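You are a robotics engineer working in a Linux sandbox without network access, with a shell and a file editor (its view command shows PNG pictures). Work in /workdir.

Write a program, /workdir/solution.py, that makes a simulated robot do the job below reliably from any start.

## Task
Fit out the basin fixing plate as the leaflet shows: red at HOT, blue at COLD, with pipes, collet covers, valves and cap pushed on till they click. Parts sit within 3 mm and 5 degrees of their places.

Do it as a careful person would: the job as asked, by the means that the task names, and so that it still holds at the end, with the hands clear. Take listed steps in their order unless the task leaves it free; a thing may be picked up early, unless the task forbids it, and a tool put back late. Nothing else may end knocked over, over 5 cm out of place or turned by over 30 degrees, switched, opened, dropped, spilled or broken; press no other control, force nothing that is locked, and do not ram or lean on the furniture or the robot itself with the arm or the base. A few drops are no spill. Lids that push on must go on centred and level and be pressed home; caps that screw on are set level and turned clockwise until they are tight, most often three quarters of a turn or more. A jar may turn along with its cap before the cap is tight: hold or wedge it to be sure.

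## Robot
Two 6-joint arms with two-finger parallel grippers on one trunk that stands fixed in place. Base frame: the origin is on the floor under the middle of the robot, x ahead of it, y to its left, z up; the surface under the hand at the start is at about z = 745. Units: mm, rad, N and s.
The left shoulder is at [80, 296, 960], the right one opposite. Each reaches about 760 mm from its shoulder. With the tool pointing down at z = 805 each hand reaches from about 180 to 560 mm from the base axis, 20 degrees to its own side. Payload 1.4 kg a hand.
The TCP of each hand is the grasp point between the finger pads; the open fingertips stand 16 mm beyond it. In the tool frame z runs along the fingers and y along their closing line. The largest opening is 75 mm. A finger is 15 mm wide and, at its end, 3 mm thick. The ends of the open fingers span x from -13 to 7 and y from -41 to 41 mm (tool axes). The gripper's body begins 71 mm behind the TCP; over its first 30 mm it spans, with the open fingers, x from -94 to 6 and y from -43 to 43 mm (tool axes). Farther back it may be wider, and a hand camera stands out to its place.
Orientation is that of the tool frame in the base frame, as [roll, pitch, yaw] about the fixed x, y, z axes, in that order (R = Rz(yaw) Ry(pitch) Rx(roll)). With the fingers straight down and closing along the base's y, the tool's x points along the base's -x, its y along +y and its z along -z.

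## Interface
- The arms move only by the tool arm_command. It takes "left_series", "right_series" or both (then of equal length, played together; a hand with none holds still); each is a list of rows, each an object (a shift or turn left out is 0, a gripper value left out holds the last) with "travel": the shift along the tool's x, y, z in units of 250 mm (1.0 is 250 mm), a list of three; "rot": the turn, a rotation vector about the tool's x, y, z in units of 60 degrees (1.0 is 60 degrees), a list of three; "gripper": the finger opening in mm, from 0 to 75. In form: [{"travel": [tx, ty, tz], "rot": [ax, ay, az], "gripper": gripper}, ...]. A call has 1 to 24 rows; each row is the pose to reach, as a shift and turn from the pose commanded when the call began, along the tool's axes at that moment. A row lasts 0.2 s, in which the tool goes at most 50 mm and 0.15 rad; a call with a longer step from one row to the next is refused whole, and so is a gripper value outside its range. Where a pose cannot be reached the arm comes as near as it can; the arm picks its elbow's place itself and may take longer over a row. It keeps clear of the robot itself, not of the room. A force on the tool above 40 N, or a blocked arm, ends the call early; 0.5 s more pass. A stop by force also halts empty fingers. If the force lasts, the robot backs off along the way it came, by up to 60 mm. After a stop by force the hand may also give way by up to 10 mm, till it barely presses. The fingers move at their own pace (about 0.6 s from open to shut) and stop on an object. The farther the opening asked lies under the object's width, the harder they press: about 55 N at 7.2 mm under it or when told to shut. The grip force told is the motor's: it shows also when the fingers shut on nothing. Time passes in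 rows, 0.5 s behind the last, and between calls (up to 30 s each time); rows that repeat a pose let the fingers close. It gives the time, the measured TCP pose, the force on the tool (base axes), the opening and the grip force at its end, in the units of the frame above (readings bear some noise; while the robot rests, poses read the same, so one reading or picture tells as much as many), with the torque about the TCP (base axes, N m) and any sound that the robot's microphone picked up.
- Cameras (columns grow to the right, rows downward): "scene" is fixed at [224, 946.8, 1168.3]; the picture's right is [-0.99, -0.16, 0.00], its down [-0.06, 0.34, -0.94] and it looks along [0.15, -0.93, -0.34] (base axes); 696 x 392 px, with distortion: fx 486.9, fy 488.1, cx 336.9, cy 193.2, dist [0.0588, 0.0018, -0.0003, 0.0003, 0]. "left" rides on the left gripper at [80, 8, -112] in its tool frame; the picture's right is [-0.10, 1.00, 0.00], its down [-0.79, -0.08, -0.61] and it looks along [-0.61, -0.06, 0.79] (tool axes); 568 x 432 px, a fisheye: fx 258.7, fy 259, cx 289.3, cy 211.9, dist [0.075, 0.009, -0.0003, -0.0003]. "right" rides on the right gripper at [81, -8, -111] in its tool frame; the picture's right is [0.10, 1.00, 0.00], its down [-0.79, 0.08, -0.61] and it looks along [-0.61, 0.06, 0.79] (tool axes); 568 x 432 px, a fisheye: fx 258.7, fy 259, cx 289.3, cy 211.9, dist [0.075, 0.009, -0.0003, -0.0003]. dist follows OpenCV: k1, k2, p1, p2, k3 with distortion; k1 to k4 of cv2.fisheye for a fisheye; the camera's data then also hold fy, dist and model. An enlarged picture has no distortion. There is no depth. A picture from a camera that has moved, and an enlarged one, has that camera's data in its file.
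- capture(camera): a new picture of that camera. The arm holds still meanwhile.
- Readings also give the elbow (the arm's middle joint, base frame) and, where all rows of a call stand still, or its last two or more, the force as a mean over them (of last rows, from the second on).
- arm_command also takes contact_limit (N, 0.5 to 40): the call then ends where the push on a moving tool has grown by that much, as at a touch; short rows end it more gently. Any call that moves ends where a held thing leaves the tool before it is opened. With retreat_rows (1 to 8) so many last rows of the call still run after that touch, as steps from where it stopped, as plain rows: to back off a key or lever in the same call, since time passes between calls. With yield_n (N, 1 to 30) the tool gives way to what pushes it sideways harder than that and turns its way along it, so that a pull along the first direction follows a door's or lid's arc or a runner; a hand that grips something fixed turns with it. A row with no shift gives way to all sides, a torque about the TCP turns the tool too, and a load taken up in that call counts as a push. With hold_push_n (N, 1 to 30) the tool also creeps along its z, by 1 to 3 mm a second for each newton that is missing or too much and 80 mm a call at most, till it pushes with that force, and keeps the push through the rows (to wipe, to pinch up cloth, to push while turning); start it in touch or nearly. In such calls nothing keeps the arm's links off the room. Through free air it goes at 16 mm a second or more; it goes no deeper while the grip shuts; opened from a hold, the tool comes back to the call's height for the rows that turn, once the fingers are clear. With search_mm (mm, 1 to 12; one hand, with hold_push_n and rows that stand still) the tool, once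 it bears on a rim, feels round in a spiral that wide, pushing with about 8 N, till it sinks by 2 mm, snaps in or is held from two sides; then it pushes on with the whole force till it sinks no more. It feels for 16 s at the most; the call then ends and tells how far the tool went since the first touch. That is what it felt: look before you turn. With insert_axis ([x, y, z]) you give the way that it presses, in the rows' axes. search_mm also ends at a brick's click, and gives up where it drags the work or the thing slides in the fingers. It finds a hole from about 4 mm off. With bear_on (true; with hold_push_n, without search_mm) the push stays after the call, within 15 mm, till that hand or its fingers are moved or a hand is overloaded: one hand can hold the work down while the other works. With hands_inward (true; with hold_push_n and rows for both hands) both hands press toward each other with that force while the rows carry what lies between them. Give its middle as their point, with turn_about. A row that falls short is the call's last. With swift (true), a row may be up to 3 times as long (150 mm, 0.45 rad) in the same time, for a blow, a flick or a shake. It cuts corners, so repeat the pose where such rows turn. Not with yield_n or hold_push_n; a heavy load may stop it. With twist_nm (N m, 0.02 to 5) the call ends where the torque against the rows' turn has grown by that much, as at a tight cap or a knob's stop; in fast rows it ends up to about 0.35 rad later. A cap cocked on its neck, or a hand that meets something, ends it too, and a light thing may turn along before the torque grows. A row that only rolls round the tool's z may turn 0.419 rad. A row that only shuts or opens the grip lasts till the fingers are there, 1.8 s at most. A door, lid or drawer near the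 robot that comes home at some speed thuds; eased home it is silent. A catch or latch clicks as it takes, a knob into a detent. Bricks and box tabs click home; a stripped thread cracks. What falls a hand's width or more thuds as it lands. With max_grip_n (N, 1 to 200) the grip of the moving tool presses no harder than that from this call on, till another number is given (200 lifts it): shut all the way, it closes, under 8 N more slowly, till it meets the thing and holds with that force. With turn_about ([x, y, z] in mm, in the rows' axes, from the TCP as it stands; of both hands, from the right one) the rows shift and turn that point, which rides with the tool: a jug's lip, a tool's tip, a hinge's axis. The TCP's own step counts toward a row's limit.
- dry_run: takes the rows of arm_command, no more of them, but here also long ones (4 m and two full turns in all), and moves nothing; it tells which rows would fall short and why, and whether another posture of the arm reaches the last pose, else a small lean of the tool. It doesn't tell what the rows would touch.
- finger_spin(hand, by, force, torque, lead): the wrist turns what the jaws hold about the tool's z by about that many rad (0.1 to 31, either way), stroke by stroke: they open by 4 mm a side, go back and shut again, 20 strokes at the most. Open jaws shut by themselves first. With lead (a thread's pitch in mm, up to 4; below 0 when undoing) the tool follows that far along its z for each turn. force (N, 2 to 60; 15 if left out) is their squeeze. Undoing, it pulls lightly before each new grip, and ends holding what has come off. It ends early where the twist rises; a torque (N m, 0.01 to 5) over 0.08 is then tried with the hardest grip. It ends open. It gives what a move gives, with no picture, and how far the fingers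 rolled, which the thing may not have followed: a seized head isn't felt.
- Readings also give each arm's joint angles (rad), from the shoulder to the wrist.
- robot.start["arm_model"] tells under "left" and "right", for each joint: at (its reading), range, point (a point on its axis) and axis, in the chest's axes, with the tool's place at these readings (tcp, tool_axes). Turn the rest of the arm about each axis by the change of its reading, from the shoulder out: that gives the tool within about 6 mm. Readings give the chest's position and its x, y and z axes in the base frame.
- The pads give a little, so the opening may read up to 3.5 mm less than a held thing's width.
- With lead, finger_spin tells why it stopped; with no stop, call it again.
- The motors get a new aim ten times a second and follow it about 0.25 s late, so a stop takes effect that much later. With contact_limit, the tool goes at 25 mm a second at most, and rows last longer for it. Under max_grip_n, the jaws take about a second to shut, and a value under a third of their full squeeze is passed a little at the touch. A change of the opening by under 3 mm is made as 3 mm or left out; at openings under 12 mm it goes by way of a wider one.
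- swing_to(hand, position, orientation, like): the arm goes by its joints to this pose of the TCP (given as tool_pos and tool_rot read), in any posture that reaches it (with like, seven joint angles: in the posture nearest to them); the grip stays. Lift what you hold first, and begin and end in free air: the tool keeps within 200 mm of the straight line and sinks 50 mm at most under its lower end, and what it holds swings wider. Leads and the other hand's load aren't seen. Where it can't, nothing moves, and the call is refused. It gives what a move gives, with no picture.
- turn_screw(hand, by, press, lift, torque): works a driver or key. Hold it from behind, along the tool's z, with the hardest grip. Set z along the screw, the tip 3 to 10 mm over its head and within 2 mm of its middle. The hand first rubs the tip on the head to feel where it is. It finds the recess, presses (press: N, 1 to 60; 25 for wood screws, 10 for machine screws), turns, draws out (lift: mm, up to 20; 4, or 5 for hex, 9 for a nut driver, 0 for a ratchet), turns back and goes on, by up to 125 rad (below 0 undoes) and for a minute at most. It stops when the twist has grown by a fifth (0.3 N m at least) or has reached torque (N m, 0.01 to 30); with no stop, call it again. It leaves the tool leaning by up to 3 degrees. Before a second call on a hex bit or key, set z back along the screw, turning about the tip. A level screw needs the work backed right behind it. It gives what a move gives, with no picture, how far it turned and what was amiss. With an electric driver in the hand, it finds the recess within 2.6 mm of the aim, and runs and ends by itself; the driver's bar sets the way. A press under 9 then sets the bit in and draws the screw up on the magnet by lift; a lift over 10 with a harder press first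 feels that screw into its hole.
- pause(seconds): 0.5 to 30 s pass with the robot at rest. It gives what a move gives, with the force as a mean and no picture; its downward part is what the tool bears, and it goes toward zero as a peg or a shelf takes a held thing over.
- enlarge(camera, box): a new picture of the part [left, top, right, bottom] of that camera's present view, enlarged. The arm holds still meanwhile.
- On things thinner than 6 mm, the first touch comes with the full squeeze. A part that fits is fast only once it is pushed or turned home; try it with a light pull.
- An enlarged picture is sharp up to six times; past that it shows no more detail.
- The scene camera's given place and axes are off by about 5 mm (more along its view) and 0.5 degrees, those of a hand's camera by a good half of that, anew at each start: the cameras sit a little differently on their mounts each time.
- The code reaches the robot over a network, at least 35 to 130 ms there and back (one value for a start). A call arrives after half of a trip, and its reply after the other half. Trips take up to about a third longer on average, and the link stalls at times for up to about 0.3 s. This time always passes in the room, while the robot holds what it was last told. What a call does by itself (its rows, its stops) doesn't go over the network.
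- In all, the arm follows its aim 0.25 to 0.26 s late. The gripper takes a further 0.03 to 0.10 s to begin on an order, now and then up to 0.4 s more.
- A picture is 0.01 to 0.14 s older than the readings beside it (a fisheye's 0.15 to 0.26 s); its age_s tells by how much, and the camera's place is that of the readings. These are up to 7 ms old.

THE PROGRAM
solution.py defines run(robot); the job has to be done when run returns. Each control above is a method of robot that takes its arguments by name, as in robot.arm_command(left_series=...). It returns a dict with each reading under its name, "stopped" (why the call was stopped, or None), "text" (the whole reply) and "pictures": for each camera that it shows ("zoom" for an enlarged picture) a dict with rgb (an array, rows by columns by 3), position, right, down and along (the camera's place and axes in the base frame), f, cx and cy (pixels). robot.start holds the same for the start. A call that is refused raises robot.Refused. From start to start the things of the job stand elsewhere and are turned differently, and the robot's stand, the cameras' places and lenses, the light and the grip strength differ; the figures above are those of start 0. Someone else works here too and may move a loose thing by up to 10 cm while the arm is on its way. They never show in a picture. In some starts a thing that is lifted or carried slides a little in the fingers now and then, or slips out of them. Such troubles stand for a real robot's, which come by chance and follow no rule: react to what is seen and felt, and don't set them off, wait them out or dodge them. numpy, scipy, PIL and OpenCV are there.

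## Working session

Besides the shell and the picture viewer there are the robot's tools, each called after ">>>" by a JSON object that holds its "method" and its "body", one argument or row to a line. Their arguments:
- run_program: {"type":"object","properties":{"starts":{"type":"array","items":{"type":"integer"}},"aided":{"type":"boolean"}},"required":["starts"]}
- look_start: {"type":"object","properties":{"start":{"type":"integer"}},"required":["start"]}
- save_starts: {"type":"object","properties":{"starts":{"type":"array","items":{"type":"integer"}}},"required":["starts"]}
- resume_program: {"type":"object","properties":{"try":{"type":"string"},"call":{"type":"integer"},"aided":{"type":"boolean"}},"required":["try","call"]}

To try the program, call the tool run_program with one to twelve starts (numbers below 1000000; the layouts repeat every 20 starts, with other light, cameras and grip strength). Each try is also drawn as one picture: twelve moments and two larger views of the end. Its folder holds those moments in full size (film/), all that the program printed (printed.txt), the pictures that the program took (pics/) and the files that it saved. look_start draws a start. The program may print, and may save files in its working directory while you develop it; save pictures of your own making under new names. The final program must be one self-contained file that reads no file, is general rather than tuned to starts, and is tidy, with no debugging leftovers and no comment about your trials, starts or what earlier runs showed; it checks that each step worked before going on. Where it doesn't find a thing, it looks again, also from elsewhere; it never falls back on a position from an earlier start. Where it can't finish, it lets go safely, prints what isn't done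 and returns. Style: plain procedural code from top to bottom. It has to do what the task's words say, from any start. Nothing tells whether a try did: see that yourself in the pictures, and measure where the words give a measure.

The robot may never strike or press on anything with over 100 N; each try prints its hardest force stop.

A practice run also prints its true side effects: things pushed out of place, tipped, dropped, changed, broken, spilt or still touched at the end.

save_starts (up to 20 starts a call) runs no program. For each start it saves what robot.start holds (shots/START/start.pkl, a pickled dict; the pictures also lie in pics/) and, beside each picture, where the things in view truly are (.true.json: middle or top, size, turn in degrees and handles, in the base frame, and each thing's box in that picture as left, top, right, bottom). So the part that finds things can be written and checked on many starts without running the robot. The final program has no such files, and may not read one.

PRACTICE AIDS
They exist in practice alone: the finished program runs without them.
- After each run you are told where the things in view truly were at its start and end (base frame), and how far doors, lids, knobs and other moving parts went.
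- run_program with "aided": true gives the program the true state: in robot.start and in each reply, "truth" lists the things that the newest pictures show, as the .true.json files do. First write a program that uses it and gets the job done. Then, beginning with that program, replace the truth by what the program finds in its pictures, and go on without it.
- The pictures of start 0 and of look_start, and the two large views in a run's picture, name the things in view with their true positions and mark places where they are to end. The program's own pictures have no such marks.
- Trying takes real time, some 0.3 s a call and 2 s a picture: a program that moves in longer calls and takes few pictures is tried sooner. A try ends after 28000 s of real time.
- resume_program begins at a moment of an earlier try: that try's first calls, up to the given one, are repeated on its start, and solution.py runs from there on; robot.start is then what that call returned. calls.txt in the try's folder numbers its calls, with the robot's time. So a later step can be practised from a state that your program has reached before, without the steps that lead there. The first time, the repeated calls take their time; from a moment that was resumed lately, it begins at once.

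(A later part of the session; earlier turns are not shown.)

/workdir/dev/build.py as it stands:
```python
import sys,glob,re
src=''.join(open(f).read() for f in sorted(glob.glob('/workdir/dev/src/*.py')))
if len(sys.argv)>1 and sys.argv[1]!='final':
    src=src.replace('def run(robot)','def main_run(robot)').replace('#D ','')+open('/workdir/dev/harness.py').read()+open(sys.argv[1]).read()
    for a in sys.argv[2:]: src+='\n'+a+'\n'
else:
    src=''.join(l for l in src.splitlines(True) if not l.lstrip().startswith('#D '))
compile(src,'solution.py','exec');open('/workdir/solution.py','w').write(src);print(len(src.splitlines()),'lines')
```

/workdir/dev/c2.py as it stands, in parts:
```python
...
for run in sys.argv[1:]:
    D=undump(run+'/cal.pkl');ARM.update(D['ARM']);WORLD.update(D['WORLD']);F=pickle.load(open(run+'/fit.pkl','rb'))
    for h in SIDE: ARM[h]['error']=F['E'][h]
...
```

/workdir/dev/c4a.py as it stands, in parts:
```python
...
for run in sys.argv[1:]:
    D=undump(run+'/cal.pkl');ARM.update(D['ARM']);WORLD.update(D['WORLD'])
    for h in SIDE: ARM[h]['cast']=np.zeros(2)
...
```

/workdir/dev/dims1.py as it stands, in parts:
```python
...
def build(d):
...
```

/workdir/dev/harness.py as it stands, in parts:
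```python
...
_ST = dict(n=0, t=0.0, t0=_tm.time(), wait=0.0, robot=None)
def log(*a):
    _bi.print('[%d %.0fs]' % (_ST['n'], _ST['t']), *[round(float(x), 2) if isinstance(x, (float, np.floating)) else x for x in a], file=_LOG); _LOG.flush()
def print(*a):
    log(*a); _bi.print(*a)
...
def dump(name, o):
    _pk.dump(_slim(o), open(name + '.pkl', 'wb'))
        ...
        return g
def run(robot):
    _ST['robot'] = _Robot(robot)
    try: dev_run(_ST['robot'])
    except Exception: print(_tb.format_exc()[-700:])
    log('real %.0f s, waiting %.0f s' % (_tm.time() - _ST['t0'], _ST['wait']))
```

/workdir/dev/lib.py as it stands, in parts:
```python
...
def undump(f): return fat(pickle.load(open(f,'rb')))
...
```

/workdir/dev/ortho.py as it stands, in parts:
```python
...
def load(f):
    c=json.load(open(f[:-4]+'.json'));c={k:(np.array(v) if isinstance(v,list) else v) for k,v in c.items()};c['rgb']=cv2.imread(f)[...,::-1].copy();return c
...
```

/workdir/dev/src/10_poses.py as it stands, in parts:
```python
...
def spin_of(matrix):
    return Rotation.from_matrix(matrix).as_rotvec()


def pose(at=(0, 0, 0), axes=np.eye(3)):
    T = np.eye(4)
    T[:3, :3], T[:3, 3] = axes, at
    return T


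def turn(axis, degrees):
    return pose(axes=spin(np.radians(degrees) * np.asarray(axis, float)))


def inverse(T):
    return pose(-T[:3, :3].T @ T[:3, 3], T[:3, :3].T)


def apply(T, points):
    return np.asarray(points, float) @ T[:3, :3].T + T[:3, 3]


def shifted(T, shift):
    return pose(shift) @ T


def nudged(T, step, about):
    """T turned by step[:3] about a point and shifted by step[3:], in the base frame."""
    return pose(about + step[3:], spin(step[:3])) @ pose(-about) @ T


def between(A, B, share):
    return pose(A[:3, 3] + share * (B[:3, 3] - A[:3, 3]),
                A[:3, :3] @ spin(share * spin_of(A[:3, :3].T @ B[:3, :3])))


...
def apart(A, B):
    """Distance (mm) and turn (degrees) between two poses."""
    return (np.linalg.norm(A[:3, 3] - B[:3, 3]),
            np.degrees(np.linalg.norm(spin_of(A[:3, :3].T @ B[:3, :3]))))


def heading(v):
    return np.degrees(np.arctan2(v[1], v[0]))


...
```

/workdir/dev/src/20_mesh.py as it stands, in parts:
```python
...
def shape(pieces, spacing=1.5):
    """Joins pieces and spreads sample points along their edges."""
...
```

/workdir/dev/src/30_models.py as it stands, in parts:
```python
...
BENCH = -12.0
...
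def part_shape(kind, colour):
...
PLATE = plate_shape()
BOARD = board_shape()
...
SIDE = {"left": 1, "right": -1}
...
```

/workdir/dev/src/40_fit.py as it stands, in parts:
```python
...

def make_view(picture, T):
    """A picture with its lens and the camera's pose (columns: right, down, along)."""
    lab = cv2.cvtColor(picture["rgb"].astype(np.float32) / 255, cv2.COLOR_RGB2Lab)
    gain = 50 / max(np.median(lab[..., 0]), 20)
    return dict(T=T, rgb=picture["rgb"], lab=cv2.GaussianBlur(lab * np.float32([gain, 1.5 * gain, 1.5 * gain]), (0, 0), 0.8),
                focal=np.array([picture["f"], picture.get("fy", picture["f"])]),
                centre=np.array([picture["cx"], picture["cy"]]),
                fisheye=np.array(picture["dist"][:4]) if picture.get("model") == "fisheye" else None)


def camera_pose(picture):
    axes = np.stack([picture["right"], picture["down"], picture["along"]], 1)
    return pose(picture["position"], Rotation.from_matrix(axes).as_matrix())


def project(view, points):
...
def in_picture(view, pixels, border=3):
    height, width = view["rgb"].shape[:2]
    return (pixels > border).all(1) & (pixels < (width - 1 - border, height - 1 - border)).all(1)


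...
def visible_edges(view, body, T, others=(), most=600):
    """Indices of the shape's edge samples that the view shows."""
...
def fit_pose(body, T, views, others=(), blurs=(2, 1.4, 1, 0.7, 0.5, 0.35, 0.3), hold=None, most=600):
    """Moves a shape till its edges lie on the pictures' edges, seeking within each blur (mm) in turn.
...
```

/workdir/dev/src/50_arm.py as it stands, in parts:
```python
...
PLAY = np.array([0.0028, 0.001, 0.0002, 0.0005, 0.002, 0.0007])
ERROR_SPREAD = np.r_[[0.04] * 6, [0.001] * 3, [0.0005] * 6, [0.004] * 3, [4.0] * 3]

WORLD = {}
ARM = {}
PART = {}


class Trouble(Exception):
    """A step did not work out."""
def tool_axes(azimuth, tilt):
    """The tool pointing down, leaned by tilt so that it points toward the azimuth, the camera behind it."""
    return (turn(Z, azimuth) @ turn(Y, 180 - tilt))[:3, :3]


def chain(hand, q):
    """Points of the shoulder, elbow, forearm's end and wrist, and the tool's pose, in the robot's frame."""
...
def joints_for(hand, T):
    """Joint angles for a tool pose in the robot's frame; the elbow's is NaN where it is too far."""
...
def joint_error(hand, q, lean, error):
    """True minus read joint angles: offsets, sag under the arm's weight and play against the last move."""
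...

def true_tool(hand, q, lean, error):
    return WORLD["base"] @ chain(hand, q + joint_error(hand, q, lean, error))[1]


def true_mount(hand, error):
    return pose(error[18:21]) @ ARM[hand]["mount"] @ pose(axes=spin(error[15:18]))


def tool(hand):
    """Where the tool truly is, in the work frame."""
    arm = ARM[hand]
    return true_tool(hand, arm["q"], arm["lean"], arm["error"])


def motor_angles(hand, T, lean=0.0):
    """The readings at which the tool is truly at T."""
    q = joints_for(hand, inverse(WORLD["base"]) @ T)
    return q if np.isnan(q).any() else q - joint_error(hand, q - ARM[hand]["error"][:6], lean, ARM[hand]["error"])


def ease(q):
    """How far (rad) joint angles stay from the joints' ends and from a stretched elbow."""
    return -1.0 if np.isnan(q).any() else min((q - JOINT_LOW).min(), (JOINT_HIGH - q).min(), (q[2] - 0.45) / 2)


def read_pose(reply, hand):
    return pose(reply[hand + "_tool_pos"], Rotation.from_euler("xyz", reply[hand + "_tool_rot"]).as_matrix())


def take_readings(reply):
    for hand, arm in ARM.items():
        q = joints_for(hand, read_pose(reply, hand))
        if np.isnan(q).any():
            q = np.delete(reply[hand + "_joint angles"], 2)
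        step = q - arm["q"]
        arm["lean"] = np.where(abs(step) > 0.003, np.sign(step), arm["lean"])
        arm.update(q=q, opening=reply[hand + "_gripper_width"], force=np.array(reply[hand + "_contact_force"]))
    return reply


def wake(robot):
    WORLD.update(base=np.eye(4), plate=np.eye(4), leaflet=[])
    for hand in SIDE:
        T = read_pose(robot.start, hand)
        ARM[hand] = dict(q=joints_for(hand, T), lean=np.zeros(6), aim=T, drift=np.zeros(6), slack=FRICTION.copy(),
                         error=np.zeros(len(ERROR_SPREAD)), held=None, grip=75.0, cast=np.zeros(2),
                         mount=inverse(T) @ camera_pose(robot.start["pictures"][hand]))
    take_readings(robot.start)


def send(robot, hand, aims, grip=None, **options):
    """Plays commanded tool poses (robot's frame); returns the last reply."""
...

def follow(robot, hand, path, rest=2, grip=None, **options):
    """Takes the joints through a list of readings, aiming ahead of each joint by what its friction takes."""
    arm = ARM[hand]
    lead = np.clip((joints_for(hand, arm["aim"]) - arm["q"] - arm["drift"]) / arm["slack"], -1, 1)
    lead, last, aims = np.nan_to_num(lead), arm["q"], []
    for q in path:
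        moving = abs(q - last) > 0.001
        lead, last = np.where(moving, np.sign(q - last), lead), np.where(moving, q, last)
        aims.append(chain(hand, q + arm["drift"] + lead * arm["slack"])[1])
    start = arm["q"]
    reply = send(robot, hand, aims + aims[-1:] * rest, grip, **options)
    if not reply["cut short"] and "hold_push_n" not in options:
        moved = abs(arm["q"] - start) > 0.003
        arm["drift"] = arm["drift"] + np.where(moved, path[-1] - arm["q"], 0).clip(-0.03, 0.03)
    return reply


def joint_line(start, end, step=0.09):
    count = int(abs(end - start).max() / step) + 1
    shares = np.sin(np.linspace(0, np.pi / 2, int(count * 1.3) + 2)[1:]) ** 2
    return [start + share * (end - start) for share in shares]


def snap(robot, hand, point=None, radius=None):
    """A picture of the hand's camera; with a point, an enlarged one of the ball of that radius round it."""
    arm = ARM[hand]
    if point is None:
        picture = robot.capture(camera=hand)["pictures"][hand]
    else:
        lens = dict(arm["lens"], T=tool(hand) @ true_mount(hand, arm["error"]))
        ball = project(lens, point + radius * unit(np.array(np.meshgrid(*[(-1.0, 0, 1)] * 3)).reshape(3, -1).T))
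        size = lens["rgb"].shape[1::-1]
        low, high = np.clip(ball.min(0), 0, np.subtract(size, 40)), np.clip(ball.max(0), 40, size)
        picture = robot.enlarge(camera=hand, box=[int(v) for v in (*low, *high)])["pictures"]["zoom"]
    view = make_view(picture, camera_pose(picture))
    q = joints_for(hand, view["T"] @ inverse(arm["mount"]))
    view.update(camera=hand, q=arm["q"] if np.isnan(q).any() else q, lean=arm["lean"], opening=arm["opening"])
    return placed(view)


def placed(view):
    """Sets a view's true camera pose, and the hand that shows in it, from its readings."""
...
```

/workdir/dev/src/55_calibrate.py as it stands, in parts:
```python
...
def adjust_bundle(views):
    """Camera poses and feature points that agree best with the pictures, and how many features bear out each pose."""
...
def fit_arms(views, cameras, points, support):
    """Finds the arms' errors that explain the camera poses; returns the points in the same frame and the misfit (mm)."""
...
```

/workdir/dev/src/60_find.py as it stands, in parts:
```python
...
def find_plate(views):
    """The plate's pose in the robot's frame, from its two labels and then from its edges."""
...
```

```bash
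cd /workdir && cat > dev/c6.py <<'EOF'
from lib import *
for run in sys.argv[1:]:
    D=undump(run+'/cal.pkl');ARM.update(D['ARM']);WORLD.update(D['WORLD']);F=pickle.load(open(run+'/fit.pkl','rb'))
    V=[v for v in D['views'] if v['fisheye'] is not None];C=F['C'];mid=np.array([500,0,757.])
    for mode in (0,1,2):
        def res(x):
            out=[x[7:]]
            for v,T in zip(V,C):
                h=v['camera'];k=list(SIDE).index(h);e=x[7:49].reshape(2,21)[k]*ERROR_SPREAD;b=x[49:61].reshape(2,6)[k]*np.r_[[.01]*3,[3]*3]*(mode>0);l=x[61:]*(mode>1)
                M=nudged(true_tool(h,v['q']*(1+.005*l[:6])+.005*l[6:12]*np.sin(2*v['q']),v['lean'],e)@true_mount(h,e),b,np.array([60,300*SIDE[h],900.]))
                g=inverse(M)@nudged(pose(mid+(T[:3,3]-mid)*(1+x[6]/100),T[:3,:3]),x[:6]*np.repeat([.01,1],3),mid)
                out.append(np.r_[g[:3,3],170*spin_of(g[:3,:3])]/.3)
            return np.concatenate(out)
        s=least_squares(res,np.zeros(73),ftol=1e-4);print(mode,round(s.cost,1),(s.fun[66:].reshape(-1,6)*.3).std(0),s.x[:7],s.x[49:61].reshape(2,6)*np.r_[[.573]*3,[3]*3] if mode==1 else s.x[61:] if mode else '')
EOF
python3 dev/c6.py runs/008_start{4,0,8}
```

```text
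0 100.5 [0.22 0.33 0.28 0.28 0.19 0.27] [-0.17  0.88 -0.69 -0.02 -9.86 -3.39  0.35] 
1 49.6 [0.18 0.21 0.21 0.17 0.14 0.17] [ -0.4    0.82  -0.75   0.5  -10.45  -2.69   0.49] [[ 0.07  0.39 -0.08 -0.46  1.27  0.44]
 [-0.24 -0.39 -0.09  0.46 -1.27 -0.44]]
2 40.0 [0.17 0.2  0.19 0.14 0.12 0.13] [ -0.41   0.84  -0.75   1.02 -10.47  -3.71   0.68] [-0.07 -0.61 -0.01  0.45 -0.31 -0.08  0.09  0.74 -0.35  0.63  0.49  0.04]
0 77.9 [0.21 0.27 0.31 0.19 0.18 0.2 ] [-1.38  1.14 -0.36  0.43 -7.34 -2.16 -0.03] 
1 52.8 [0.16 0.22 0.22 0.18 0.15 0.18] [-1.45  1.17 -0.36 -0.08 -7.38 -2.69 -0.2 ] [[-0.17  0.05 -0.04 -0.11 -1.37  0.3 ]
 [ 0.05 -0.05  0.    0.11  1.37 -0.3 ]]
2 43.2 [0.16 0.21 0.2  0.14 0.11 0.13] [-1.46  1.18 -0.37  0.34 -7.42 -3.65 -0.03] [ 0.24 -0.1  -0.15  0.49 -0.11 -0.06 -0.09  0.6  -0.39  0.66  0.66 -0.02]
0 73.8 [0.21 0.25 0.28 0.21 0.16 0.22] [ -1.46   1.45  -1.59  -8.29 -11.06  -5.91   0.29] 
1 65.4 [0.21 0.24 0.25 0.19 0.15 0.2 ] [ -1.66   1.45  -1.54  -8.18 -11.03  -5.87   0.33] [[-0.1   0.16 -0.09 -0.42  0.25  0.6 ]
 [-0.13 -0.16 -0.07  0.42 -0.25 -0.6 ]]
2 50.9 [0.19 0.23 0.21 0.14 0.12 0.14] [ -1.67   1.46  -1.54  -7.92 -11.03  -6.52   0.5 ] [-0.6  -0.62  0.06  0.28 -0.25  0.1   0.5   0.74 -0.18  1.11  0.62 -0.13]
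```

```bash
cd /workdir && python3 - <<'EOF'
s=open('dev/src/50_arm.py').read()
s=s.replace("[0.004] * 3, [4.0] * 3]","[0.004] * 3, [4.0] * 3, [0.005] * 3, [1.5] * 3]")
s=s.replace('''def true_tool(hand, q, lean, error):
    return WORLD["base"] @ chain(''','''def true_base(hand, error):
    return WORLD["base"] @ nudged(np.eye(4), error[21:27], np.array([60, 300 * SIDE[hand], 900]))


def true_tool(hand, q, lean, error):
    return true_base(hand, error) @ chain(''')
a=s.index("def motor_angles");b=s.index("def ease")
s=s[:a]+'''def motor_angles(hand, T):
    """The readings at which the tool is truly at T, with the joints in the middle of their play."""
    error = ARM[hand]["error"]
    q = joints_for(hand, inverse(true_base(hand, error)) @ T)
    return q if np.isnan(q).any() else q - joint_error(hand, q - error[:6], 0, error)


def posture(hand):
    """The present joint angles without their play."""
    return ARM[hand]["q"] - PLAY * ARM[hand]["lean"]


def motion_matrix(hand, q, point):
    """How each joint turns the tool (first three rows) and shifts a point of it (last three), in the work frame."""
    T = true_tool(hand, q, 0, ARM[hand]["error"])
    steps = [true_tool(hand, q + 1e-4 * joint, 0, ARM[hand]["error"]) @ inverse(T) for joint in np.eye(6)]
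    return np.array([np.r_[spin_of(S[:3, :3]), apply(S, point) - point] for S in steps]).T / 1e-4


'''+s[b:]
s=s.replace('''        step = q - arm["q"]
        arm["lean"] = np.where(abs(step) > 0.003, np.sign(step), arm["lean"])
''','''        arm["lean"] = np.clip(arm["lean"] + (q - arm["q"]) / np.maximum(PLAY, 0.001), -1, 1)
''')
s=s.replace('''force=np.array(reply[hand + "_contact_force"]))''','''force=np.array(reply[hand + "_contact_force"]),
                   torque=np.array(reply[hand + "_ft_torque"]))''')
a=s.index("def follow");b=s.index("def joint_line")
s=s[:a]+'''def follow(robot, hand, path, rest=4, grip=None, **options):
    """Takes the joints through a list of postures, aiming ahead of each joint by what its friction and play take."""
    arm = ARM[hand]
    start = last = posture(hand)
    way, aims = np.zeros(6), []
    lag = np.nan_to_num(joints_for(hand, arm["aim"]) - arm["q"] - arm["drift"])
    still = arm["q"] + arm["drift"] + 0.7 * lag.clip(-arm["slack"], arm["slack"])
    for q in path:
        moving = abs(q - last) > 0.0015
        way, last = np.where(moving, np.sign(q - last), way), np.where(moving, q, last)
        aims.append(chain(hand, np.where(way == 0, still, q + arm["drift"] + way * (arm["slack"] + PLAY)))[1])
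    #D before = arm["q"], lag
    reply = send(robot, hand, aims + aims[-1:] * rest, grip, **options)
    #D TRACE.append(dict(hand=hand, start=before[0], lag0=before[1], want=path[-1] - start, way=way, q=arm["q"], aim=joints_for(hand, aims[-1]), miss=path[-1] - posture(hand), drift=arm["drift"], force=arm["force"], torque=arm["torque"], cut=reply["cut short"], n=len(path)))
    if not reply["cut short"] and "hold_push_n" not in options:
        went = abs(posture(hand) - start) > 0.001
        arm["lean"] = np.where(went & (abs(path[-1] - start) > 0.02), way, arm["lean"])
        arm["drift"] = arm["drift"] + 0.6 * abs(way) * (path[-1] - posture(hand)).clip(-0.02, 0.02)
    return reply


def glide(robot, hand, T, pace=12.0, **options):
    """Moves the tool on a straight line, by about pace mm a row."""
    start = tool(hand)
    distance, degrees = apart(start, T)
    count = int(max(distance, 4 * degrees) / pace) + 1
    path = [motor_angles(hand, between(start, T, (k + 1) / count)) for k in range(count)]
    if np.isnan(path).any():
        raise Trouble("a place is out of reach")
    return follow(robot, hand, path, **options)


def settle(robot, hand, T, point, within=0.5, height=1.0, degrees=1.0):
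    """Brings a point that the tool carries to where it is with the tool at T, moving as few joints as will do."""
    weight = np.r_[[57.3 / degrees] * 3, 1 / within, 1 / within, 1 / height]
    for attempt in range(12):
        off = T @ inverse(tool(hand))
        miss = weight * np.r_[spin_of(off[:3, :3]), point - apply(inverse(off), point)]
        #D log('      settle', attempt, miss / weight * np.repeat([57.3, 1], 3))
        if max(np.linalg.norm(miss[:3]), np.linalg.norm(miss[3:5]), abs(miss[5])) < 1:
            return True
        motion = weight[:, None] * motion_matrix(hand, posture(hand), point)
        plans = []
        for chosen in np.array(np.meshgrid(*[(0, 1)] * 6)).reshape(6, -1).T[1:]:
            step = np.linalg.lstsq(motion * chosen, miss, rcond=None)[0] * chosen
            step = np.sign(step) * np.maximum(abs(step), LEAST_STEP)
            scatter = ((motion * chosen * LEAST_STEP / 2) ** 2).sum()
            plans.append((((miss - motion @ step) ** 2).sum() + scatter, step))
        follow(robot, hand, [posture(hand) + min(plans, key=lambda plan: plan[0])[1]], rest=5)
    return False


'''+s[b:]
s=s.replace("SAG =","LEAST_STEP = np.array([0.002, 0.003, 0.005, 0.003, 0.003, 0.003])\nSAG =")
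s=s.replace("PART = {}\n","PART = {}\n#D TRACE = []\n")
s=s.replace('''        picture = robot.capture(camera=hand)["pictures"][hand]
    else:
        lens = dict(arm["lens"], T=tool(hand) @ true_mount(hand, arm["error"]))
''','''        picture = robot.capture(camera=hand)["pictures"][hand]
    else:
        lens = dict(arm["lens"], T=tool(hand) @ true_mount(hand, arm["error"]))
''').replace('''        size = lens["rgb"].shape[1::-1]
''','''        size = lens["size"]
''')
s=s.replace('''        T = read_pose(robot.start, hand)
''','''        T, picture = read_pose(robot.start, hand), robot.start["pictures"][hand]
''').replace('''mount=inverse(T) @ camera_pose(robot.start["pictures"][hand]))''','''mount=inverse(T) @ camera_pose(picture), lens=lens_of(picture))''')
open('dev/src/50_arm.py','w').write(s)

s=open('dev/src/40_fit.py').read()
a=s.index("def make_view");b=s.index("def camera_pose")
s=s[:a]+'''def lens_of(picture):
    return dict(focal=np.array([picture["f"], picture.get("fy", picture["f"])]),
                centre=np.array([picture["cx"], picture["cy"]]), size=np.array(picture["rgb"].shape[1::-1]),
                fisheye=np.array(picture["dist"][:4]) if picture.get("model") == "fisheye" else None)


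def make_view(picture, T):
    """A picture with its lens and the camera's pose (columns: right, down, along)."""
    lab = cv2.cvtColor(picture["rgb"].astype(np.float32) / 255, cv2.COLOR_RGB2Lab)
    gain = 50 / max(np.median(lab[..., 0]), 20) * np.float32([1, 1.5, 1.5])
    return dict(lens_of(picture), T=T, rgb=picture["rgb"], lab=cv2.GaussianBlur(lab * gain, (0, 0), 0.8))


'''+s[b:]
s=s.replace('''    height, width = view["rgb"].shape[:2]
    return (pixels > border).all(1) & (pixels < (width - 1 - border, height - 1 - border)).all(1)''','''    return (pixels > border).all(1) & (pixels < view["size"] - 1 - border).all(1)''')
s+='''

def near_pose(body, aim, turns, shifts):
    """Equations that keep a fit near a pose: within turns (degrees) about and shifts (mm) along that pose's axes."""
    rows = block_diag(aim[:3, :3].T, aim[:3, :3].T) * 3 / np.r_[np.radians(turns), shifts][:, None]
    return lambda T: (rows, rows @ np.r_[spin_of(aim[:3, :3] @ T[:3, :3].T), apply(aim - T, body["middle"])])
'''
open('dev/src/40_fit.py','w').write(s)

s=open('dev/src/60_find.py').read()
s+='''

def level_with(points):
    """Equations that lay the board's top and the bench on the feature points."""
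    def equations(T):
        local = apply(inverse(T), points)
        on_board = (abs(local[:, 0] + 20) < 140) & (abs(local[:, 1]) < 440)
        off = local[:, 2] - np.where(on_board, 0, BENCH)
        weight = 1.5 / (1 + off ** 2) * (np.hypot(local[:, 0], local[:, 1]) < 600)
        arms = np.cross(points - apply(T, BOARD["middle"]), T[:3, 2])
        return weight[:, None] * np.c_[arms, np.tile(T[:3, 2], (len(points), 1))], weight * off
    return equations


def refit_plate(views, things=()):
    """The plate has a little play between its cleats."""
    hold = near_pose(PLATE, WORLD["plate"], (0.01, 0.01, 1), (2, 2, 0.01))
    WORLD["plate"] = fit_pose(PLATE, WORLD["plate"], views, things, (1, 0.7, 0.5, 0.35), hold)[0]


def set_work_frame(views, points, plate):
    """Lays the work frame on the board; returns the feature points in it."""
    board = fit_pose(BOARD, plate, views, [(PLATE, plate)], hold=level_with(points))[0]
    WORLD.update(base=inverse(board) @ WORLD["base"], plate=np.eye(4))
    refit_plate([placed(view) for view in views])
    #D log('board', board[:3, 3], np.degrees(spin_of(board[:3, :3])), 'plate', WORLD['plate'][:3, 3], np.degrees(spin_of(WORLD['plate'][:3, :3])))
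    return apply(inverse(board), points)
'''
open('dev/src/60_find.py','w').write(s)

s=open('dev/harness.py').read()
s=s.replace("def run(robot):",'''def save_state(name):
    dump('state_%s_%d' % (name, _ST['n']), dict(ARM=ARM, WORLD=WORLD, PART=PART, n=_ST['n'])); dump('trace', TRACE)
def load_state():
    import base64, zlib
    S = _pk.loads(zlib.decompress(base64.b64decode(STATE)))
    ARM.update(S['ARM']); WORLD.update(S['WORLD']); PART.update(S['PART']); _ST['n'] = S['n']
def true_place(name):
    return [t for t in _ST.get('truth', []) if name in t['name']]
def run(robot):''').replace("    log('real","    dump('trace', TRACE)\n    log('real")
open('dev/harness.py','w').write(s)
s=open('dev/build.py').read()
s=s.replace("    for a in sys.argv[2:]: src+='\\n'+a+'\\n'","""    src+='\\nSTATE=None\\n'
    for a in sys.argv[2:]:
        if a.endswith('.pkl'):
            import base64,zlib;a='STATE=%r'%base64.b64encode(zlib.compress(open(a,'rb').read()))
        src+='\\n'+a+'\\n'""")
open('dev/build.py','w').write(s)
EOF
cat > dev/src/70_survey.py <<'EOF'


# ---------------------------------------------------------------- the first look round

PARKED = np.array([-0.9, -0.3, 1.7, 1.1, 1.57, 0])
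# For the left hand, in the robot's frame: the tool's place, azimuth, tilt and roll.
LOOKS = [(380, 330, 960, 10, 0, 0), (470, 400, 910, 15, 10, -50), (500, 300, 930, 0, 15, 45), (510, 170, 920, -15, 15, 0),
         (520, 60, 930, -30, 35, 0), (450, 60, 930, -65, 25, -40), (400, 80, 920, -25, 5, 60), (330, 150, 880, -20, 10, -60),
         (400, 230, 930, 30, 30, 20), (300, 300, 1000, 0, 25, 0)]


def survey(robot):
    views = []
    for hand in SIDE:
        follow(robot, hand, joint_line(posture(hand), PARKED), rest=0)
    for hand, side in SIDE.items():
        for x, y, z, azimuth, tilt, roll in LOOKS:
            T = pose((x, side * y, z), tool_axes(side * azimuth, tilt)) @ turn(Z, side * roll)
            follow(robot, hand, joint_line(posture(hand), joints_for(hand, T)))
            views.append(snap(robot, hand))
        follow(robot, hand, joint_line(posture(hand), PARKED), rest=0)
    points, misfit = fit_arms(views, *adjust_bundle(views))
    #D log('misfit', misfit)
    return views, set_work_frame(views, points, find_plate(views))
EOF
cat > dev/t_settle.py <<'EOF'
def dev_run(robot):
    wake(robot); views,points=survey(robot); save_state('survey'); dump('survey',dict(views=views,points=points,ARM=ARM,WORLD=WORLD))
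    rng=np.random.default_rng(0)
    for hand,s in SIDE.items():
        for k in range(12):
            T=pose((rng.uniform(-100,0),s*rng.uniform(0,150),rng.uniform(150,190)),tool_axes(-s*rng.uniform(0,30),rng.uniform(25,45)))
            q=motor_angles(hand,T)
            if ease(q)<0.05: continue
            follow(robot,hand,joint_line(posture(hand),q)); p=T[:3,3]-70*Z
            log(hand,settle(robot,hand,T,p))
            A=tool(hand); take_readings(robot.pause(seconds=3)); log('creep',apply(tool(hand)@inverse(A),p)-p)
            for d in (5,10,15):
                glide(robot,hand,shifted(A,-d*Z),pace=2.5); log('   down',d,apply(tool(hand)@inverse(A),p)-p)
        follow(robot, hand, joint_line(posture(hand), PARKED), rest=0)
EOF
python3 dev/build.py dev/t_settle.py
```

```text
980 lines
```

>>> {"method": "run_program", "body": {
  "starts": [0,15],
  "aided": true
}}

```text
start 0: the program ran to its end; ended at 666 s after 292 calls; force stops 0; side effects: none; picture: runs/009_start0/film.png
truly, at the start (base frame, mm): chrome pipe rose middle [493.0, 310.0, 763.0], turned -81.0 degrees; chrome pipe rose middle [408.0, 193.0, 763.0], turned -177.0 degrees; moisture board patch middle [590.0, 360.0, 779.0], turned -90.0 degrees; waste pipe collar middle [441.0, -110.0, 762.0], turned 96.0 degrees; hot tail pipe middle [480.0, 260.0, 807.0], turned -90.0 degrees; hot collet cover middle [461.0, -200.0, 762.0], turned -144.0 degrees; hot stop valve middle [347.0, 352.0, 763.0], turned -94.0 degrees; cold tail pipe middle [595.0, -120.0, 807.0], turned -90.0 degrees; cold collet cover middle [298.0, 201.0, 750.0], turned -66.0 degrees; cold stop valve middle [504.0, -308.0, 771.0], turned -58.0 degrees; waste tail pipe middle [608.0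, -161.0, 773.0], turned -116.0 degrees; waste test cap middle [567.0, -249.0, 767.0], turned 144.0 degrees; basin fixing plate middle [530.0, 70.0, 798.0], turned -90.0 degrees; basin tails board middle [510.0, 70.0, 762.0], turned -90.0 degrees
truly, at the end (base frame, mm): chrome pipe rose middle [493.0, 310.0, 763.0], turned -81.0 degrees; chrome pipe rose middle [408.0, 193.0, 763.0], turned -177.0 degrees; moisture board patch middle [590.0, 360.0, 779.0], turned -90.0 degrees; waste pipe collar middle [441.0, -110.0, 762.0], turned 96.0 degrees; hot tail pipe middle [480.0, 260.0, 807.0], turned -90.0 degrees; hot collet cover middle [461.0, -200.0, 762.0], turned -144.0 degrees; hot stop valve middle [347.0, 352.0, 763.0], turned -94.0 degrees; cold tail pipe middle [595.0, -120.0, 807.0], turned -90.0 degrees; cold collet cover middle [298.0, 201.0, 750.0], turned -66.0 degrees; cold stop valve middle [504.0, -308.0, 771.0], turned -58.0 degrees; waste tail pipe middle [608.0, -161.0, 773.0], turned -116.0 degrees; waste test cap middle [567.0, -249.0, 767.0], turned 144.0 degrees

start 15: the program ran to its end; ended at 673 s after 301 calls; force stops 0; side effects: none; picture: runs/009_start15/film.png
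truly, at the start (base frame, mm): chrome pipe rose middle [514.0, 220.0, 763.0], turned -138.0 degrees; chrome pipe rose middle [345.0, -94.0, 757.0], turned 172.0 degrees; moisture board patch middle [590.0, 260.0, 779.0], turned -90.0 degrees; waste pipe collar middle [496.0, -449.0, 762.0], turned -91.0 degrees; hot tail pipe middle [480.0, 160.0, 807.0], turned -90.0 degrees; hot collet cover middle [300.0, -277.0, 750.0], turned -115.0 degrees; hot stop valve middle [321.0, 250.0, 759.0], turned 163.0 degrees; cold tail pipe middle [595.0, -220.0, 807.0], turned -90.0 degrees; cold collet cover middle [341.0, 200.0, 750.0], turned -87.0 degrees; cold stop valve middle [484.0, -365.0, 788.0], turned -90.0 degrees; waste tail pipe middle [580.0, -295.0, 802.0], turned -90.0 degrees; waste test cap middle [609.0, -406.0, 767.0], turned -123.0 degrees; basin tails board middle [510.0, -30.0, 762.0], turned -90.0 degrees; basin fixing plate middle [530.0, -30.0, 798.0], turned -90.0 degrees
truly, at the end (base frame, mm): chrome pipe rose middle [514.0, 220.0, 763.0], turned -138.0 degrees; chrome pipe rose middle [345.0, -94.0, 757.0], turned 172.0 degrees; moisture board patch middle [590.0, 260.0, 779.0], turned -90.0 degrees; waste pipe collar middle [496.0, -449.0, 762.0], turned -91.0 degrees; hot tail pipe middle [480.0, 160.0, 807.0], turned -90.0 degrees; hot collet cover middle [300.0, -277.0, 750.0], turned -115.0 degrees; hot stop valve middle [321.0, 250.0, 759.0], turned 163.0 degrees; cold tail pipe middle [595.0, -220.0, 807.0], turned -90.0 degrees; cold collet cover middle [341.0, 200.0, 750.0], turned -87.0 degrees; cold stop valve middle [484.0, -365.0, 788.0], turned -90.0 degrees; waste tail pipe middle [580.0, -295.0, 802.0], turned -90.0 degrees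; waste test cap middle [609.0, -406.0, 767.0], turned -123.0 degrees
```

```bash
cd /workdir && cut -c1-150 runs/009_start0/log.txt | head -64; tail -1 runs/009_start0/log.txt; cat > dev/c7.py <<'EOF'
from lib import *
for run in sys.argv[1:]:
  TR=pickle.load(open(run+'/trace.pkl','rb'))
  for h in SIDE:
    T=[t for t in TR if t['hand']==h];lag=np.array([t['aim']-t['q'] for t in T]);tau=[]
    for t in T:
        A=chain(h,t['q'])[1];S=[chain(h,t['q']+1e-5*e)[1] for e in np.eye(6)]
        tau.append([(spin_of(B[:3,:3]@A[:3,:3].T)@t['torque']+(B-A)[:3,3]@t['force']/1000)/1e-5 for B in S])
    tau=np.array(tau);o=[]
    for j in range(6):
        x=np.polyfit(lag[:,j],tau[:,j],1);o.append((*x,np.std(tau[:,j]-np.polyval(x,lag[:,j]))))
    print(run,h);print(np.array(o).T)
EOF
python3 dev/c7.py runs/009_start{0,15}
```

```text
[48 104s] misfit 0.18
[48 104s] plate 0.07 0.59 [535.9  65.1 750.3] [ 0.   1.2 -0.5]
[48 104s] board [536.   64.8 749.8] [-0.   1.  -0.5] plate [0.3 0.3 0. ] [-0.   0.  -0.1]
[50 129s]       settle 0 [ 0.5  0.8 -0.3 -5.4  1.9 -8.9]
[51 131s]       settle 1 [ 0.3 -0.4 -0.1 -1.5  1.7 -1.9]
[52 133s]       settle 2 [-0.2 -0.8  0.3  0.4  0.1 -0. ]
[52 133s] left True
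[53 137s] creep [ 0. -0.  0.]
[54 139s]    down 5 [-2.   1.1 -5.7]
[55 140s]    down 10 [ -1.    0.6 -10.5]
[56 142s]    down 15 [  0.2   0.  -15.4]
[57 145s]       settle 0 [-0.4 -1.1 -0.   3.1 -1.9  8.8]
[58 147s]       settle 1 [ 0.2 -0.5 -0.4  2.  -0.5  3.3]
[59 149s]       settle 2 [ 0.4  0.3 -0.4 -0.8  0.3 -0.1]
[60 151s]       settle 3 [ 0.2  0.3 -0.3 -0.8 -0.1 -0.1]
[61 152s]       settle 4 [ 0.3  0.3 -0.3 -0.8  0.2 -0.5]
[62 154s]       settle 5 [ 0.3  0.1 -0.3 -0.  -0.1  0.1]
[62 154s] left True
[63 158s] creep [-0.  0.  0.]
[64 160s]    down 5 [ 1.3 -0.4 -0.9]
[65 162s]    down 10 [ 0.1 -0.  -7.3]
[66 164s]    down 15 [  0.4  -0.1 -12.9]
[67 167s]       settle 0 [-0.2  0.1 -0.1  1.  -0.7  1.1]
[68 169s]       settle 1 [-0.2  0.1 -0.2  0.9 -0.7  1. ]
[69 171s]       settle 2 [ 0.   0.5 -0.2 -0.8  0.2  0.3]
[70 173s]       settle 3 [ 0.1  0.3 -0.5 -0.2  0.4  0.2]
[70 173s] left True
[71 177s] creep [ 0. -0.  0.]
[72 179s]    down 5 [ 2.  -1.1 -2.1]
[73 181s]    down 10 [ 1.2 -0.5 -6.2]
[74 183s]    down 15 [  0.6   0.  -15.3]
[75 186s]       settle 0 [-0.2 -0.6  0.1  0.9 -0.1  3.8]
[76 188s]       settle 1 [-0.2 -0.5  0.1  0.8 -0.   3.3]
[77 190s]       settle 2 [-0.1  0.1  0.2 -0.3  0.1 -0.6]
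[77 190s] left True
[78 194s] creep [0. 0. 0.]
[79 196s]    down 5 [ 0.2 -0.  -4.3]
[80 198s]    down 10 [-0.1  0.1 -8.1]
[81 200s]    down 15 [ -0.2   0.1 -14.3]
[82 202s]       settle 0 [-0.3 -0.4 -0.1  3.1 -0.6  4.4]
[83 204s]       settle 1 [-0.3  0.7  0.6 -0.8  0.1  0.1]
[84 206s]       settle 2 [-0.2  0.7  0.4 -0.7  0.3  0. ]
[85 208s]       settle 3 [ 0.   0.6  0.1 -0.4  0.8  0.1]
[86 210s]       settle 4 [-0.4  0.5  0.5  0.3 -0.5  0.2]
[87 211s]       settle 5 [-0.2  0.2 -0.5  1.2 -1.1  0.5]
[88 213s]       settle 6 [-0.1  0.2 -0.6  1.1 -0.8  0.5]
[89 215s]       settle 7 [-0.1  0.2 -0.6  1.2 -0.8  0.5]
[90 217s]       settle 8 [-0.1  0.2 -0.6  1.2 -0.8  0.6]
[91 219s]       settle 9 [ 0.1  0.5 -0.6 -0.6  0.2 -0.2]
[92 221s]       settle 10 [-0.   0.5  0.6 -0.2  1.2 -0.2]
[93 222s]       settle 11 [-0.2  0.8 -0.3 -1.5 -0.6 -0.3]
[94 224s] left False
[95 228s] creep [ 0. -0.  0.]
[96 230s]    down 5 [ 1.3 -1.6 -2.3]
[97 232s]    down 10 [ 0.9 -1.4 -8.5]
[98 234s]    down 15 [ -0.6  -0.4 -14.2]
[99 237s]       settle 0 [-0.3 -0.7 -0.3  2.  -2.3  5.7]
[100 239s]       settle 1 [ 0.2 -0.2  0.1  1.6 -0.2  2. ]
[101 241s]       settle 2 [ 0.3  0.3  0.1 -0.1  0.1 -0.8]
[101 241s] left True
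[102 245s] creep [-0. -0.  0.]
[103 247s]    down 5 [ 2.6 -0.4 -1.7]
[104 249s]    down 10 [ 0.4 -0.1 -8.7]
[105 251s]    down 15 [  1.1   0.1 -13.8]
[292 666s] real 444 s, waiting 423 s
runs/009_start0 left
[[-56.59 -26.01 -86.24  11.04   0.85  -8.16]
 [ -0.02   0.01  -0.12   0.06  -0.01  -0.01]
 [  0.26   0.81   0.78   0.84   0.11   0.07]]
runs/009_start0 right
[[ -50.42    0.59 -108.15   28.76   -0.51   -6.12]
 [  -0.     -0.13    0.21    0.02    0.     -0.01]
 [   0.35    1.04    1.3     1.39    0.14    0.12]]
runs/009_start15 left
[[ -40.68   -6.64 -111.73   24.06   -1.51   -8.16]
 [  -0.     -0.05    0.19    0.11   -0.     -0.02]
 [   0.34    0.91    0.98    1.14    0.13    0.11]]
runs/009_start15 right
[[-43.94 -19.4  -87.56  16.43  -3.07  -5.16]
 [ -0.    -0.11  -0.12  -0.01   0.    -0.01]
 [  0.27   0.76   0.76   0.89   0.12   0.06]]
```

```bash
cd /workdir && cat > dev/c8.py <<'EOF'
from lib import *
W=300;im=np.full((4*W,6*W,3),255,np.uint8);r=0
for run in sys.argv[1:]:
  TR=pickle.load(open(run+'/trace.pkl','rb'))
  for h in SIDE:
    T=[t for t in TR if t['hand']==h]
    for j in range(6):
        o=im[r*W:r*W+W,j*W:j*W+W]
        for g in range(-30,31,10): cv2.line(o,(0,W//2-g*4),(W,W//2-g*4),(200,200,200) if g else (0,0,0))
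        cv2.line(o,(W//2,0),(W//2,W),(0,0,0));cv2.line(o,(0,0),(0,W),(0,0,255))
        for k,t in enumerate(T):
            d=(t['q']-t['start'])[j]*1000;l=(t['aim']-t['q'])[j]*1000
            if t['way'][j]: cv2.circle(o,(int(W/2+np.clip(d,-35,35)*4),int(W/2-l*4)),2,(0,160,0) if k<12 else (255,0,0) if t['n']==1 else (0,0,255),-1)
    r+=1
cv2.imwrite('/tmp/m.png',im)
EOF
rm -f /tmp/m.png; python3 dev/c8.py runs/009_start{0,15}
```

```text
(no output)
```

View /tmp/m.png

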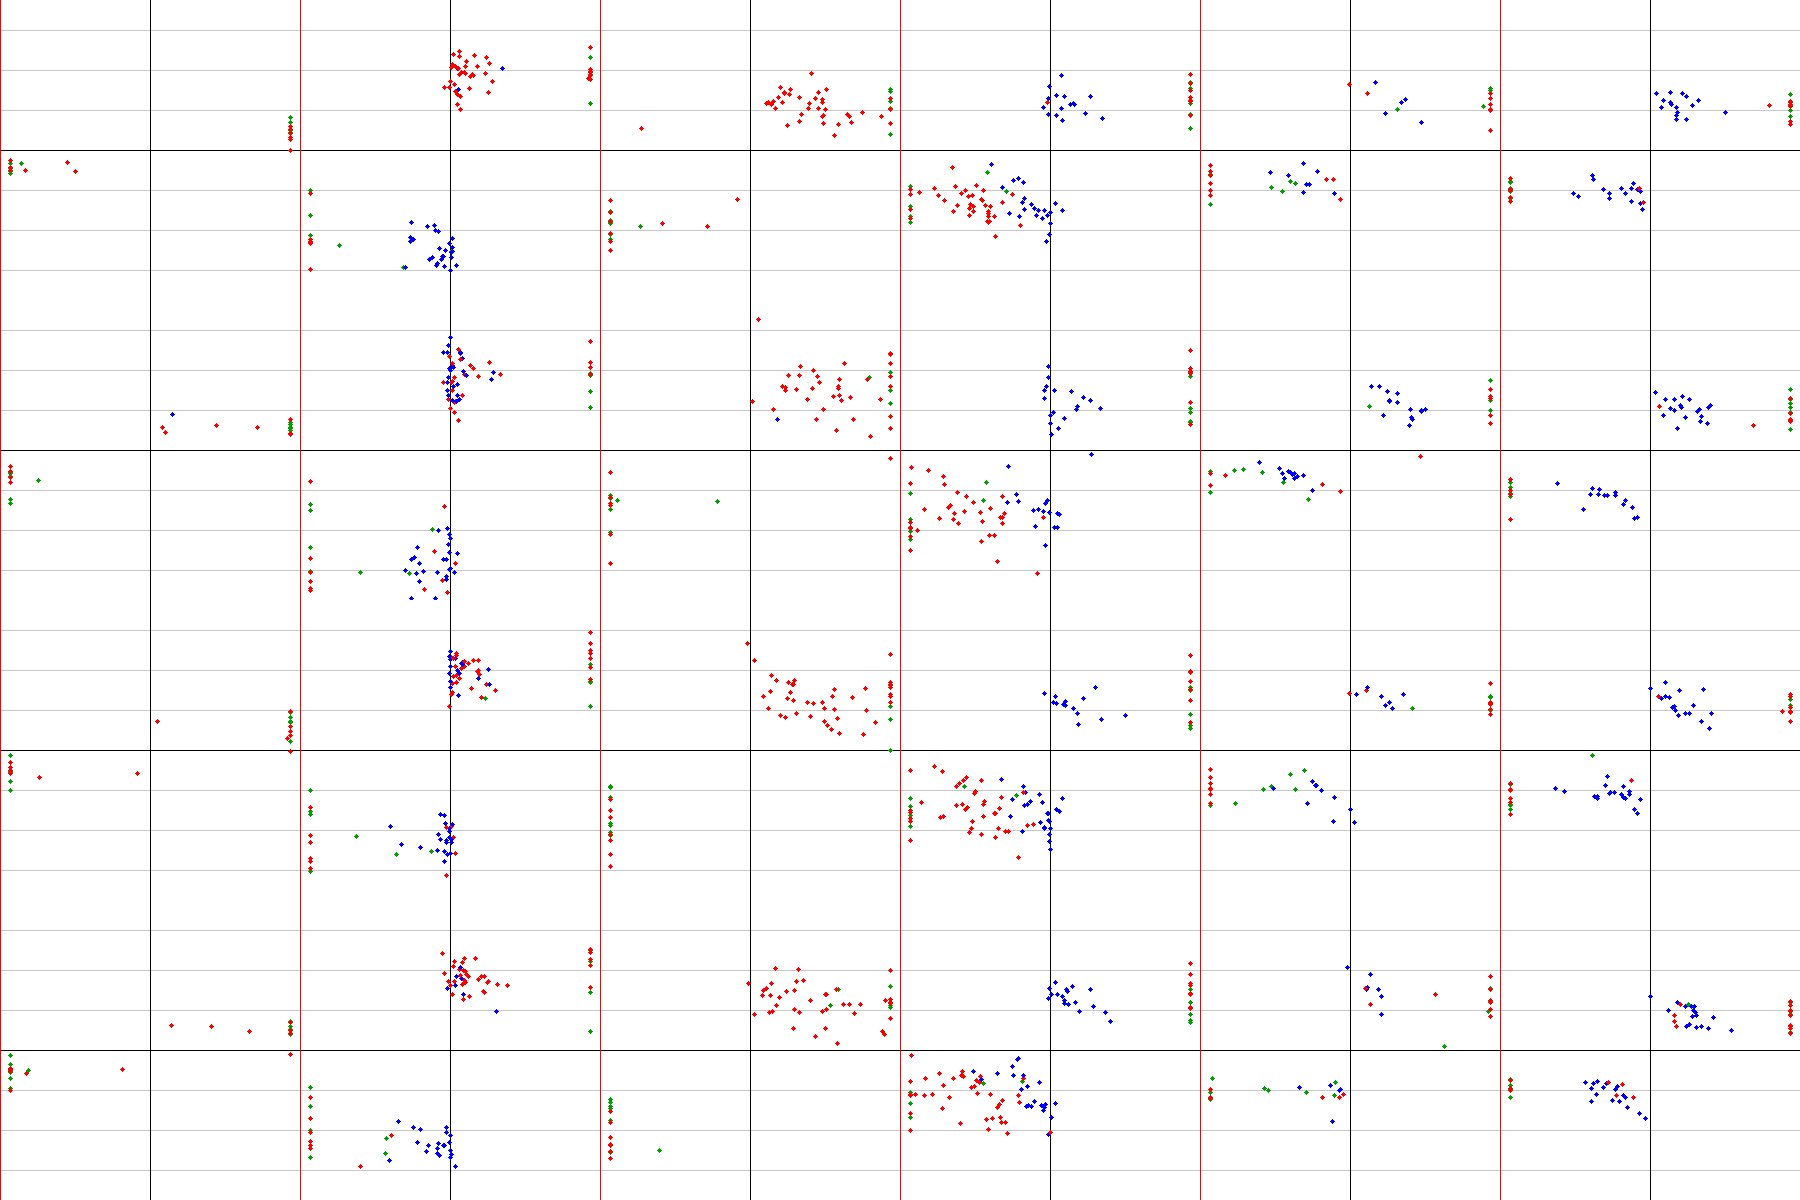

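```bash
cd /workdir && cat >> dev/harness.py <<'EOF'
def jpg(name, view, things):
    im = np.ascontiguousarray(view['rgb'][..., ::-1])
    for k, (b, T) in enumerate(things):
        i = visible_edges(view, b, T, [t for j, t in enumerate(things) if j != k], most=3000)
        if len(i):
            for u, v in project(view, apply(T, b['points'][i])): im[int(round(v)), int(round(u))] = (0, 255, 0)
    cv2.imwrite('v%04d_%s.jpg' % (_ST['n'], name.replace(' ', '_')), im)
def show(T): return np.r_[T[:3, 3], np.degrees(T[:2, 2])]
EOF
cat > dev/x_common.py <<'EOF'
def go(robot,hand,T,**kw):
    q=motor_angles(hand,T); log('go',ease(q)); return follow(robot,hand,joint_line(posture(hand),q),**kw)
def grip(robot,hand,w,**kw):
    r=send(robot,hand,[ARM[hand]['aim']]*6,grip=w,**kw); log('grip',w,ARM[hand]['opening'],r[hand+'_grip_force']); return r
def see(robot,hand,body,T,radius,others=(),hold=None,name='p',at=None,blurs=(3,2,1.4,1,.7,.5,.35,.3)):
    v=snap(robot,hand,apply(T,body['middle']) if at is None else at,radius)
    T2,f=fit_pose(body,T,[v],others,blurs,hold=hold); log('see',name,f,show(T2),'moved',T2[:3,3]-T[:3,3]); jpg(name,v,[(body,T2),*others]); return T2,v
def status(tag,hand,held):
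    a=ARM[hand]; log(tag,show(tool(hand)@held),'F',a['force'],'Tq',a['torque']*10,'lag',(joints_for(hand,a['aim'])-a['q'])*1000)
EOF
cat > dev/x1.py <<'EOF'
def dev_run(robot):
    load_state(); h='left'; P=part_shape('pipe','red'); T=pose((-50,190,3)); fixed=[(PLATE,WORLD['plate']),(BOARD,np.eye(4))]
    G=pose((-50,190,75),tool_axes(-10,30))
    go(robot,h,shifted(G,110*Z),grip=45)
    glide(robot,h,G@pose((0,0,-45)))
    T,v=see(robot,h,P,T,60,fixed,near_pose(P,T,(2,2,.1),(2,2,.3)),'pipe')
    G=pose(apply(T,(0,0,72)),tool_axes(-10,30))
    glide(robot,h,G,pace=6); settle(robot,h,G,G[:3,3],1,2,2)
    grip(robot,h,0); held=inverse(tool(h))@T; status('gripped',h,held)
    glide(robot,h,shifted(tool(h),75*Z),pace=6); status('lifted',h,held)
    T,v=see(robot,h,P,tool(h)@held,60,fixed,None,'inhand'); held=inverse(v['tool'])@T; log('held',held[:3,3],held[:3,2])
    S=apply(WORLD['plate'],(0,70,50))
    def aim(z): 
        A=pose(S+z*Z)@turn(Z,heading(tool(h)[:3,2]))@turn(Z,-heading(inverse(held)[:3,2]))@inverse(held); return A
    glide(robot,h,aim(28)); glide(robot,h,aim(6),pace=5); settle(robot,h,aim(6),S+6*Z)
    T,v=see(robot,h,P,tool(h)@held,75,fixed,None,'hover',at=S+35*Z); held=inverse(v['tool'])@T; log('held',held[:3,3],held[:3,2])
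    Q,f=fit_pose(PLATE,WORLD['plate'],[v],[(P,T)]); log('plate',f,show(Q),apply(Q,(0,70,50)),S); S=apply(Q,(0,70,50))
    settle(robot,h,aim(2),S+2*Z); status('hover',h,held); save_state('hover')
    A=tool(h)
    glide(robot,h,shifted(A,-8*Z),pace=2); status('in',h,held)
    for k in range(14):
        r=send(robot,h,[shifted(ARM[h]['aim'],-2*Z),shifted(ARM[h]['aim'],-4*Z)]+[shifted(ARM[h]['aim'],-4*Z)]*2); status('push%d'%k,h,held)
        if r['cut short'] or ARM[h]['force'][2]>32: break
    T,v=see(robot,h,P,tool(h)@held,75,fixed,None,'pushed',at=S+25*Z)
    ARM[h]['aim']
    follow(robot,h,[posture(h)]); status('relaxed',h,held)
    grip(robot,h,45); glide(robot,h,tool(h)@pose((0,0,-50)))
    T,v=see(robot,h,P,T,75,fixed,None,'after',at=S+25*Z)
    glide(robot,h,shifted(tool(h),50*Z))
EOF
cat > dev/b.sh <<'EOF'
#!/bin/sh
# usage: dev/b.sh x1.py state.pkl [lines]
cd /workdir; f=$1; shift; cat dev/x_common.py dev/$f > /tmp/t_x.py; python3 dev/build.py /tmp/t_x.py "$@"
EOF
chmod +x dev/b.sh; ls runs/009_start0/*.pkl; dev/b.sh x1.py runs/009_start0/state_survey_48.pkl
```

```text
runs/009_start0/state_survey_48.pkl
runs/009_start0/survey.pkl
runs/009_start0/trace.pkl
1014 lines
```

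>>> {"method": "resume_program", "body": {
  "try": "009_start0",
  "call": 48,
  "aided": true
}}

```text
start 0: the program ran to its end; ended at 181 s after 42 calls; force stops 0; side effects: none; picture: runs/010_start0/film.png
truly, at the start (base frame, mm): chrome pipe rose middle [493.0, 310.0, 763.0], turned -81.0 degrees; chrome pipe rose middle [408.0, 193.0, 763.0], turned -177.0 degrees; moisture board patch middle [590.0, 360.0, 779.0], turned -90.0 degrees; waste pipe collar middle [441.0, -110.0, 762.0], turned 96.0 degrees; hot tail pipe middle [480.0, 260.0, 807.0], turned -90.0 degrees; hot collet cover middle [461.0, -200.0, 762.0], turned -144.0 degrees; hot stop valve middle [347.0, 352.0, 763.0], turned -94.0 degrees; cold tail pipe middle [595.0, -120.0, 807.0], turned -90.0 degrees; cold collet cover middle [298.0, 201.0, 750.0], turned -66.0 degrees; cold stop valve middle [504.0, -308.0, 771.0], turned -58.0 degrees; waste tail pipe middle [608.0, -161.0, 773.0], turned -116.0 degrees; waste test cap middle [567.0, -249.0, 767.0], turned 144.0 degrees; basin fixing plate middle [530.0, 70.0, 798.0], turned -90.0 degrees; basin tails board middle [510.0, 70.0, 762.0], turned -90.0 degrees
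truly, at the end (base frame, mm): chrome pipe rose middle [493.0, 310.0, 763.0], turned -81.0 degrees; chrome pipe rose middle [408.0, 193.0, 763.0], turned -177.0 degrees; moisture board patch middle [590.0, 360.0, 779.0], turned -90.0 degrees; waste pipe collar middle [441.0, -110.0, 762.0], turned 96.0 degrees; hot tail pipe middle [530.0, 140.0, 834.0], turned -77.0 degrees; hot collet cover middle [461.0, -200.0, 762.0], turned -144.0 degrees; hot stop valve middle [347.0, 352.0, 763.0], turned -94.0 degrees; cold tail pipe middle [595.0, -120.0, 807.0], turned -90.0 degrees; cold collet cover middle [298.0, 201.0, 750.0], turned -66.0 degrees; cold stop valve middle [504.0, -308.0, 771.0], turned -58.0 degrees; waste tail pipe middle [608.0, -161.0, 773.0], turned -116.0 degrees; waste test cap middle [567.0, -249.0, 767.0], turned 144.0 degrees; basin fixing plate middle [531.0, 70.0, 798.0], turned -90.0 degrees; basin tails board middle [510.0, 70.0, 762.0], turned -90.0 degrees; basin leaflet middle [773.0, 44.0, 878.0], turned -91.0 degrees
```

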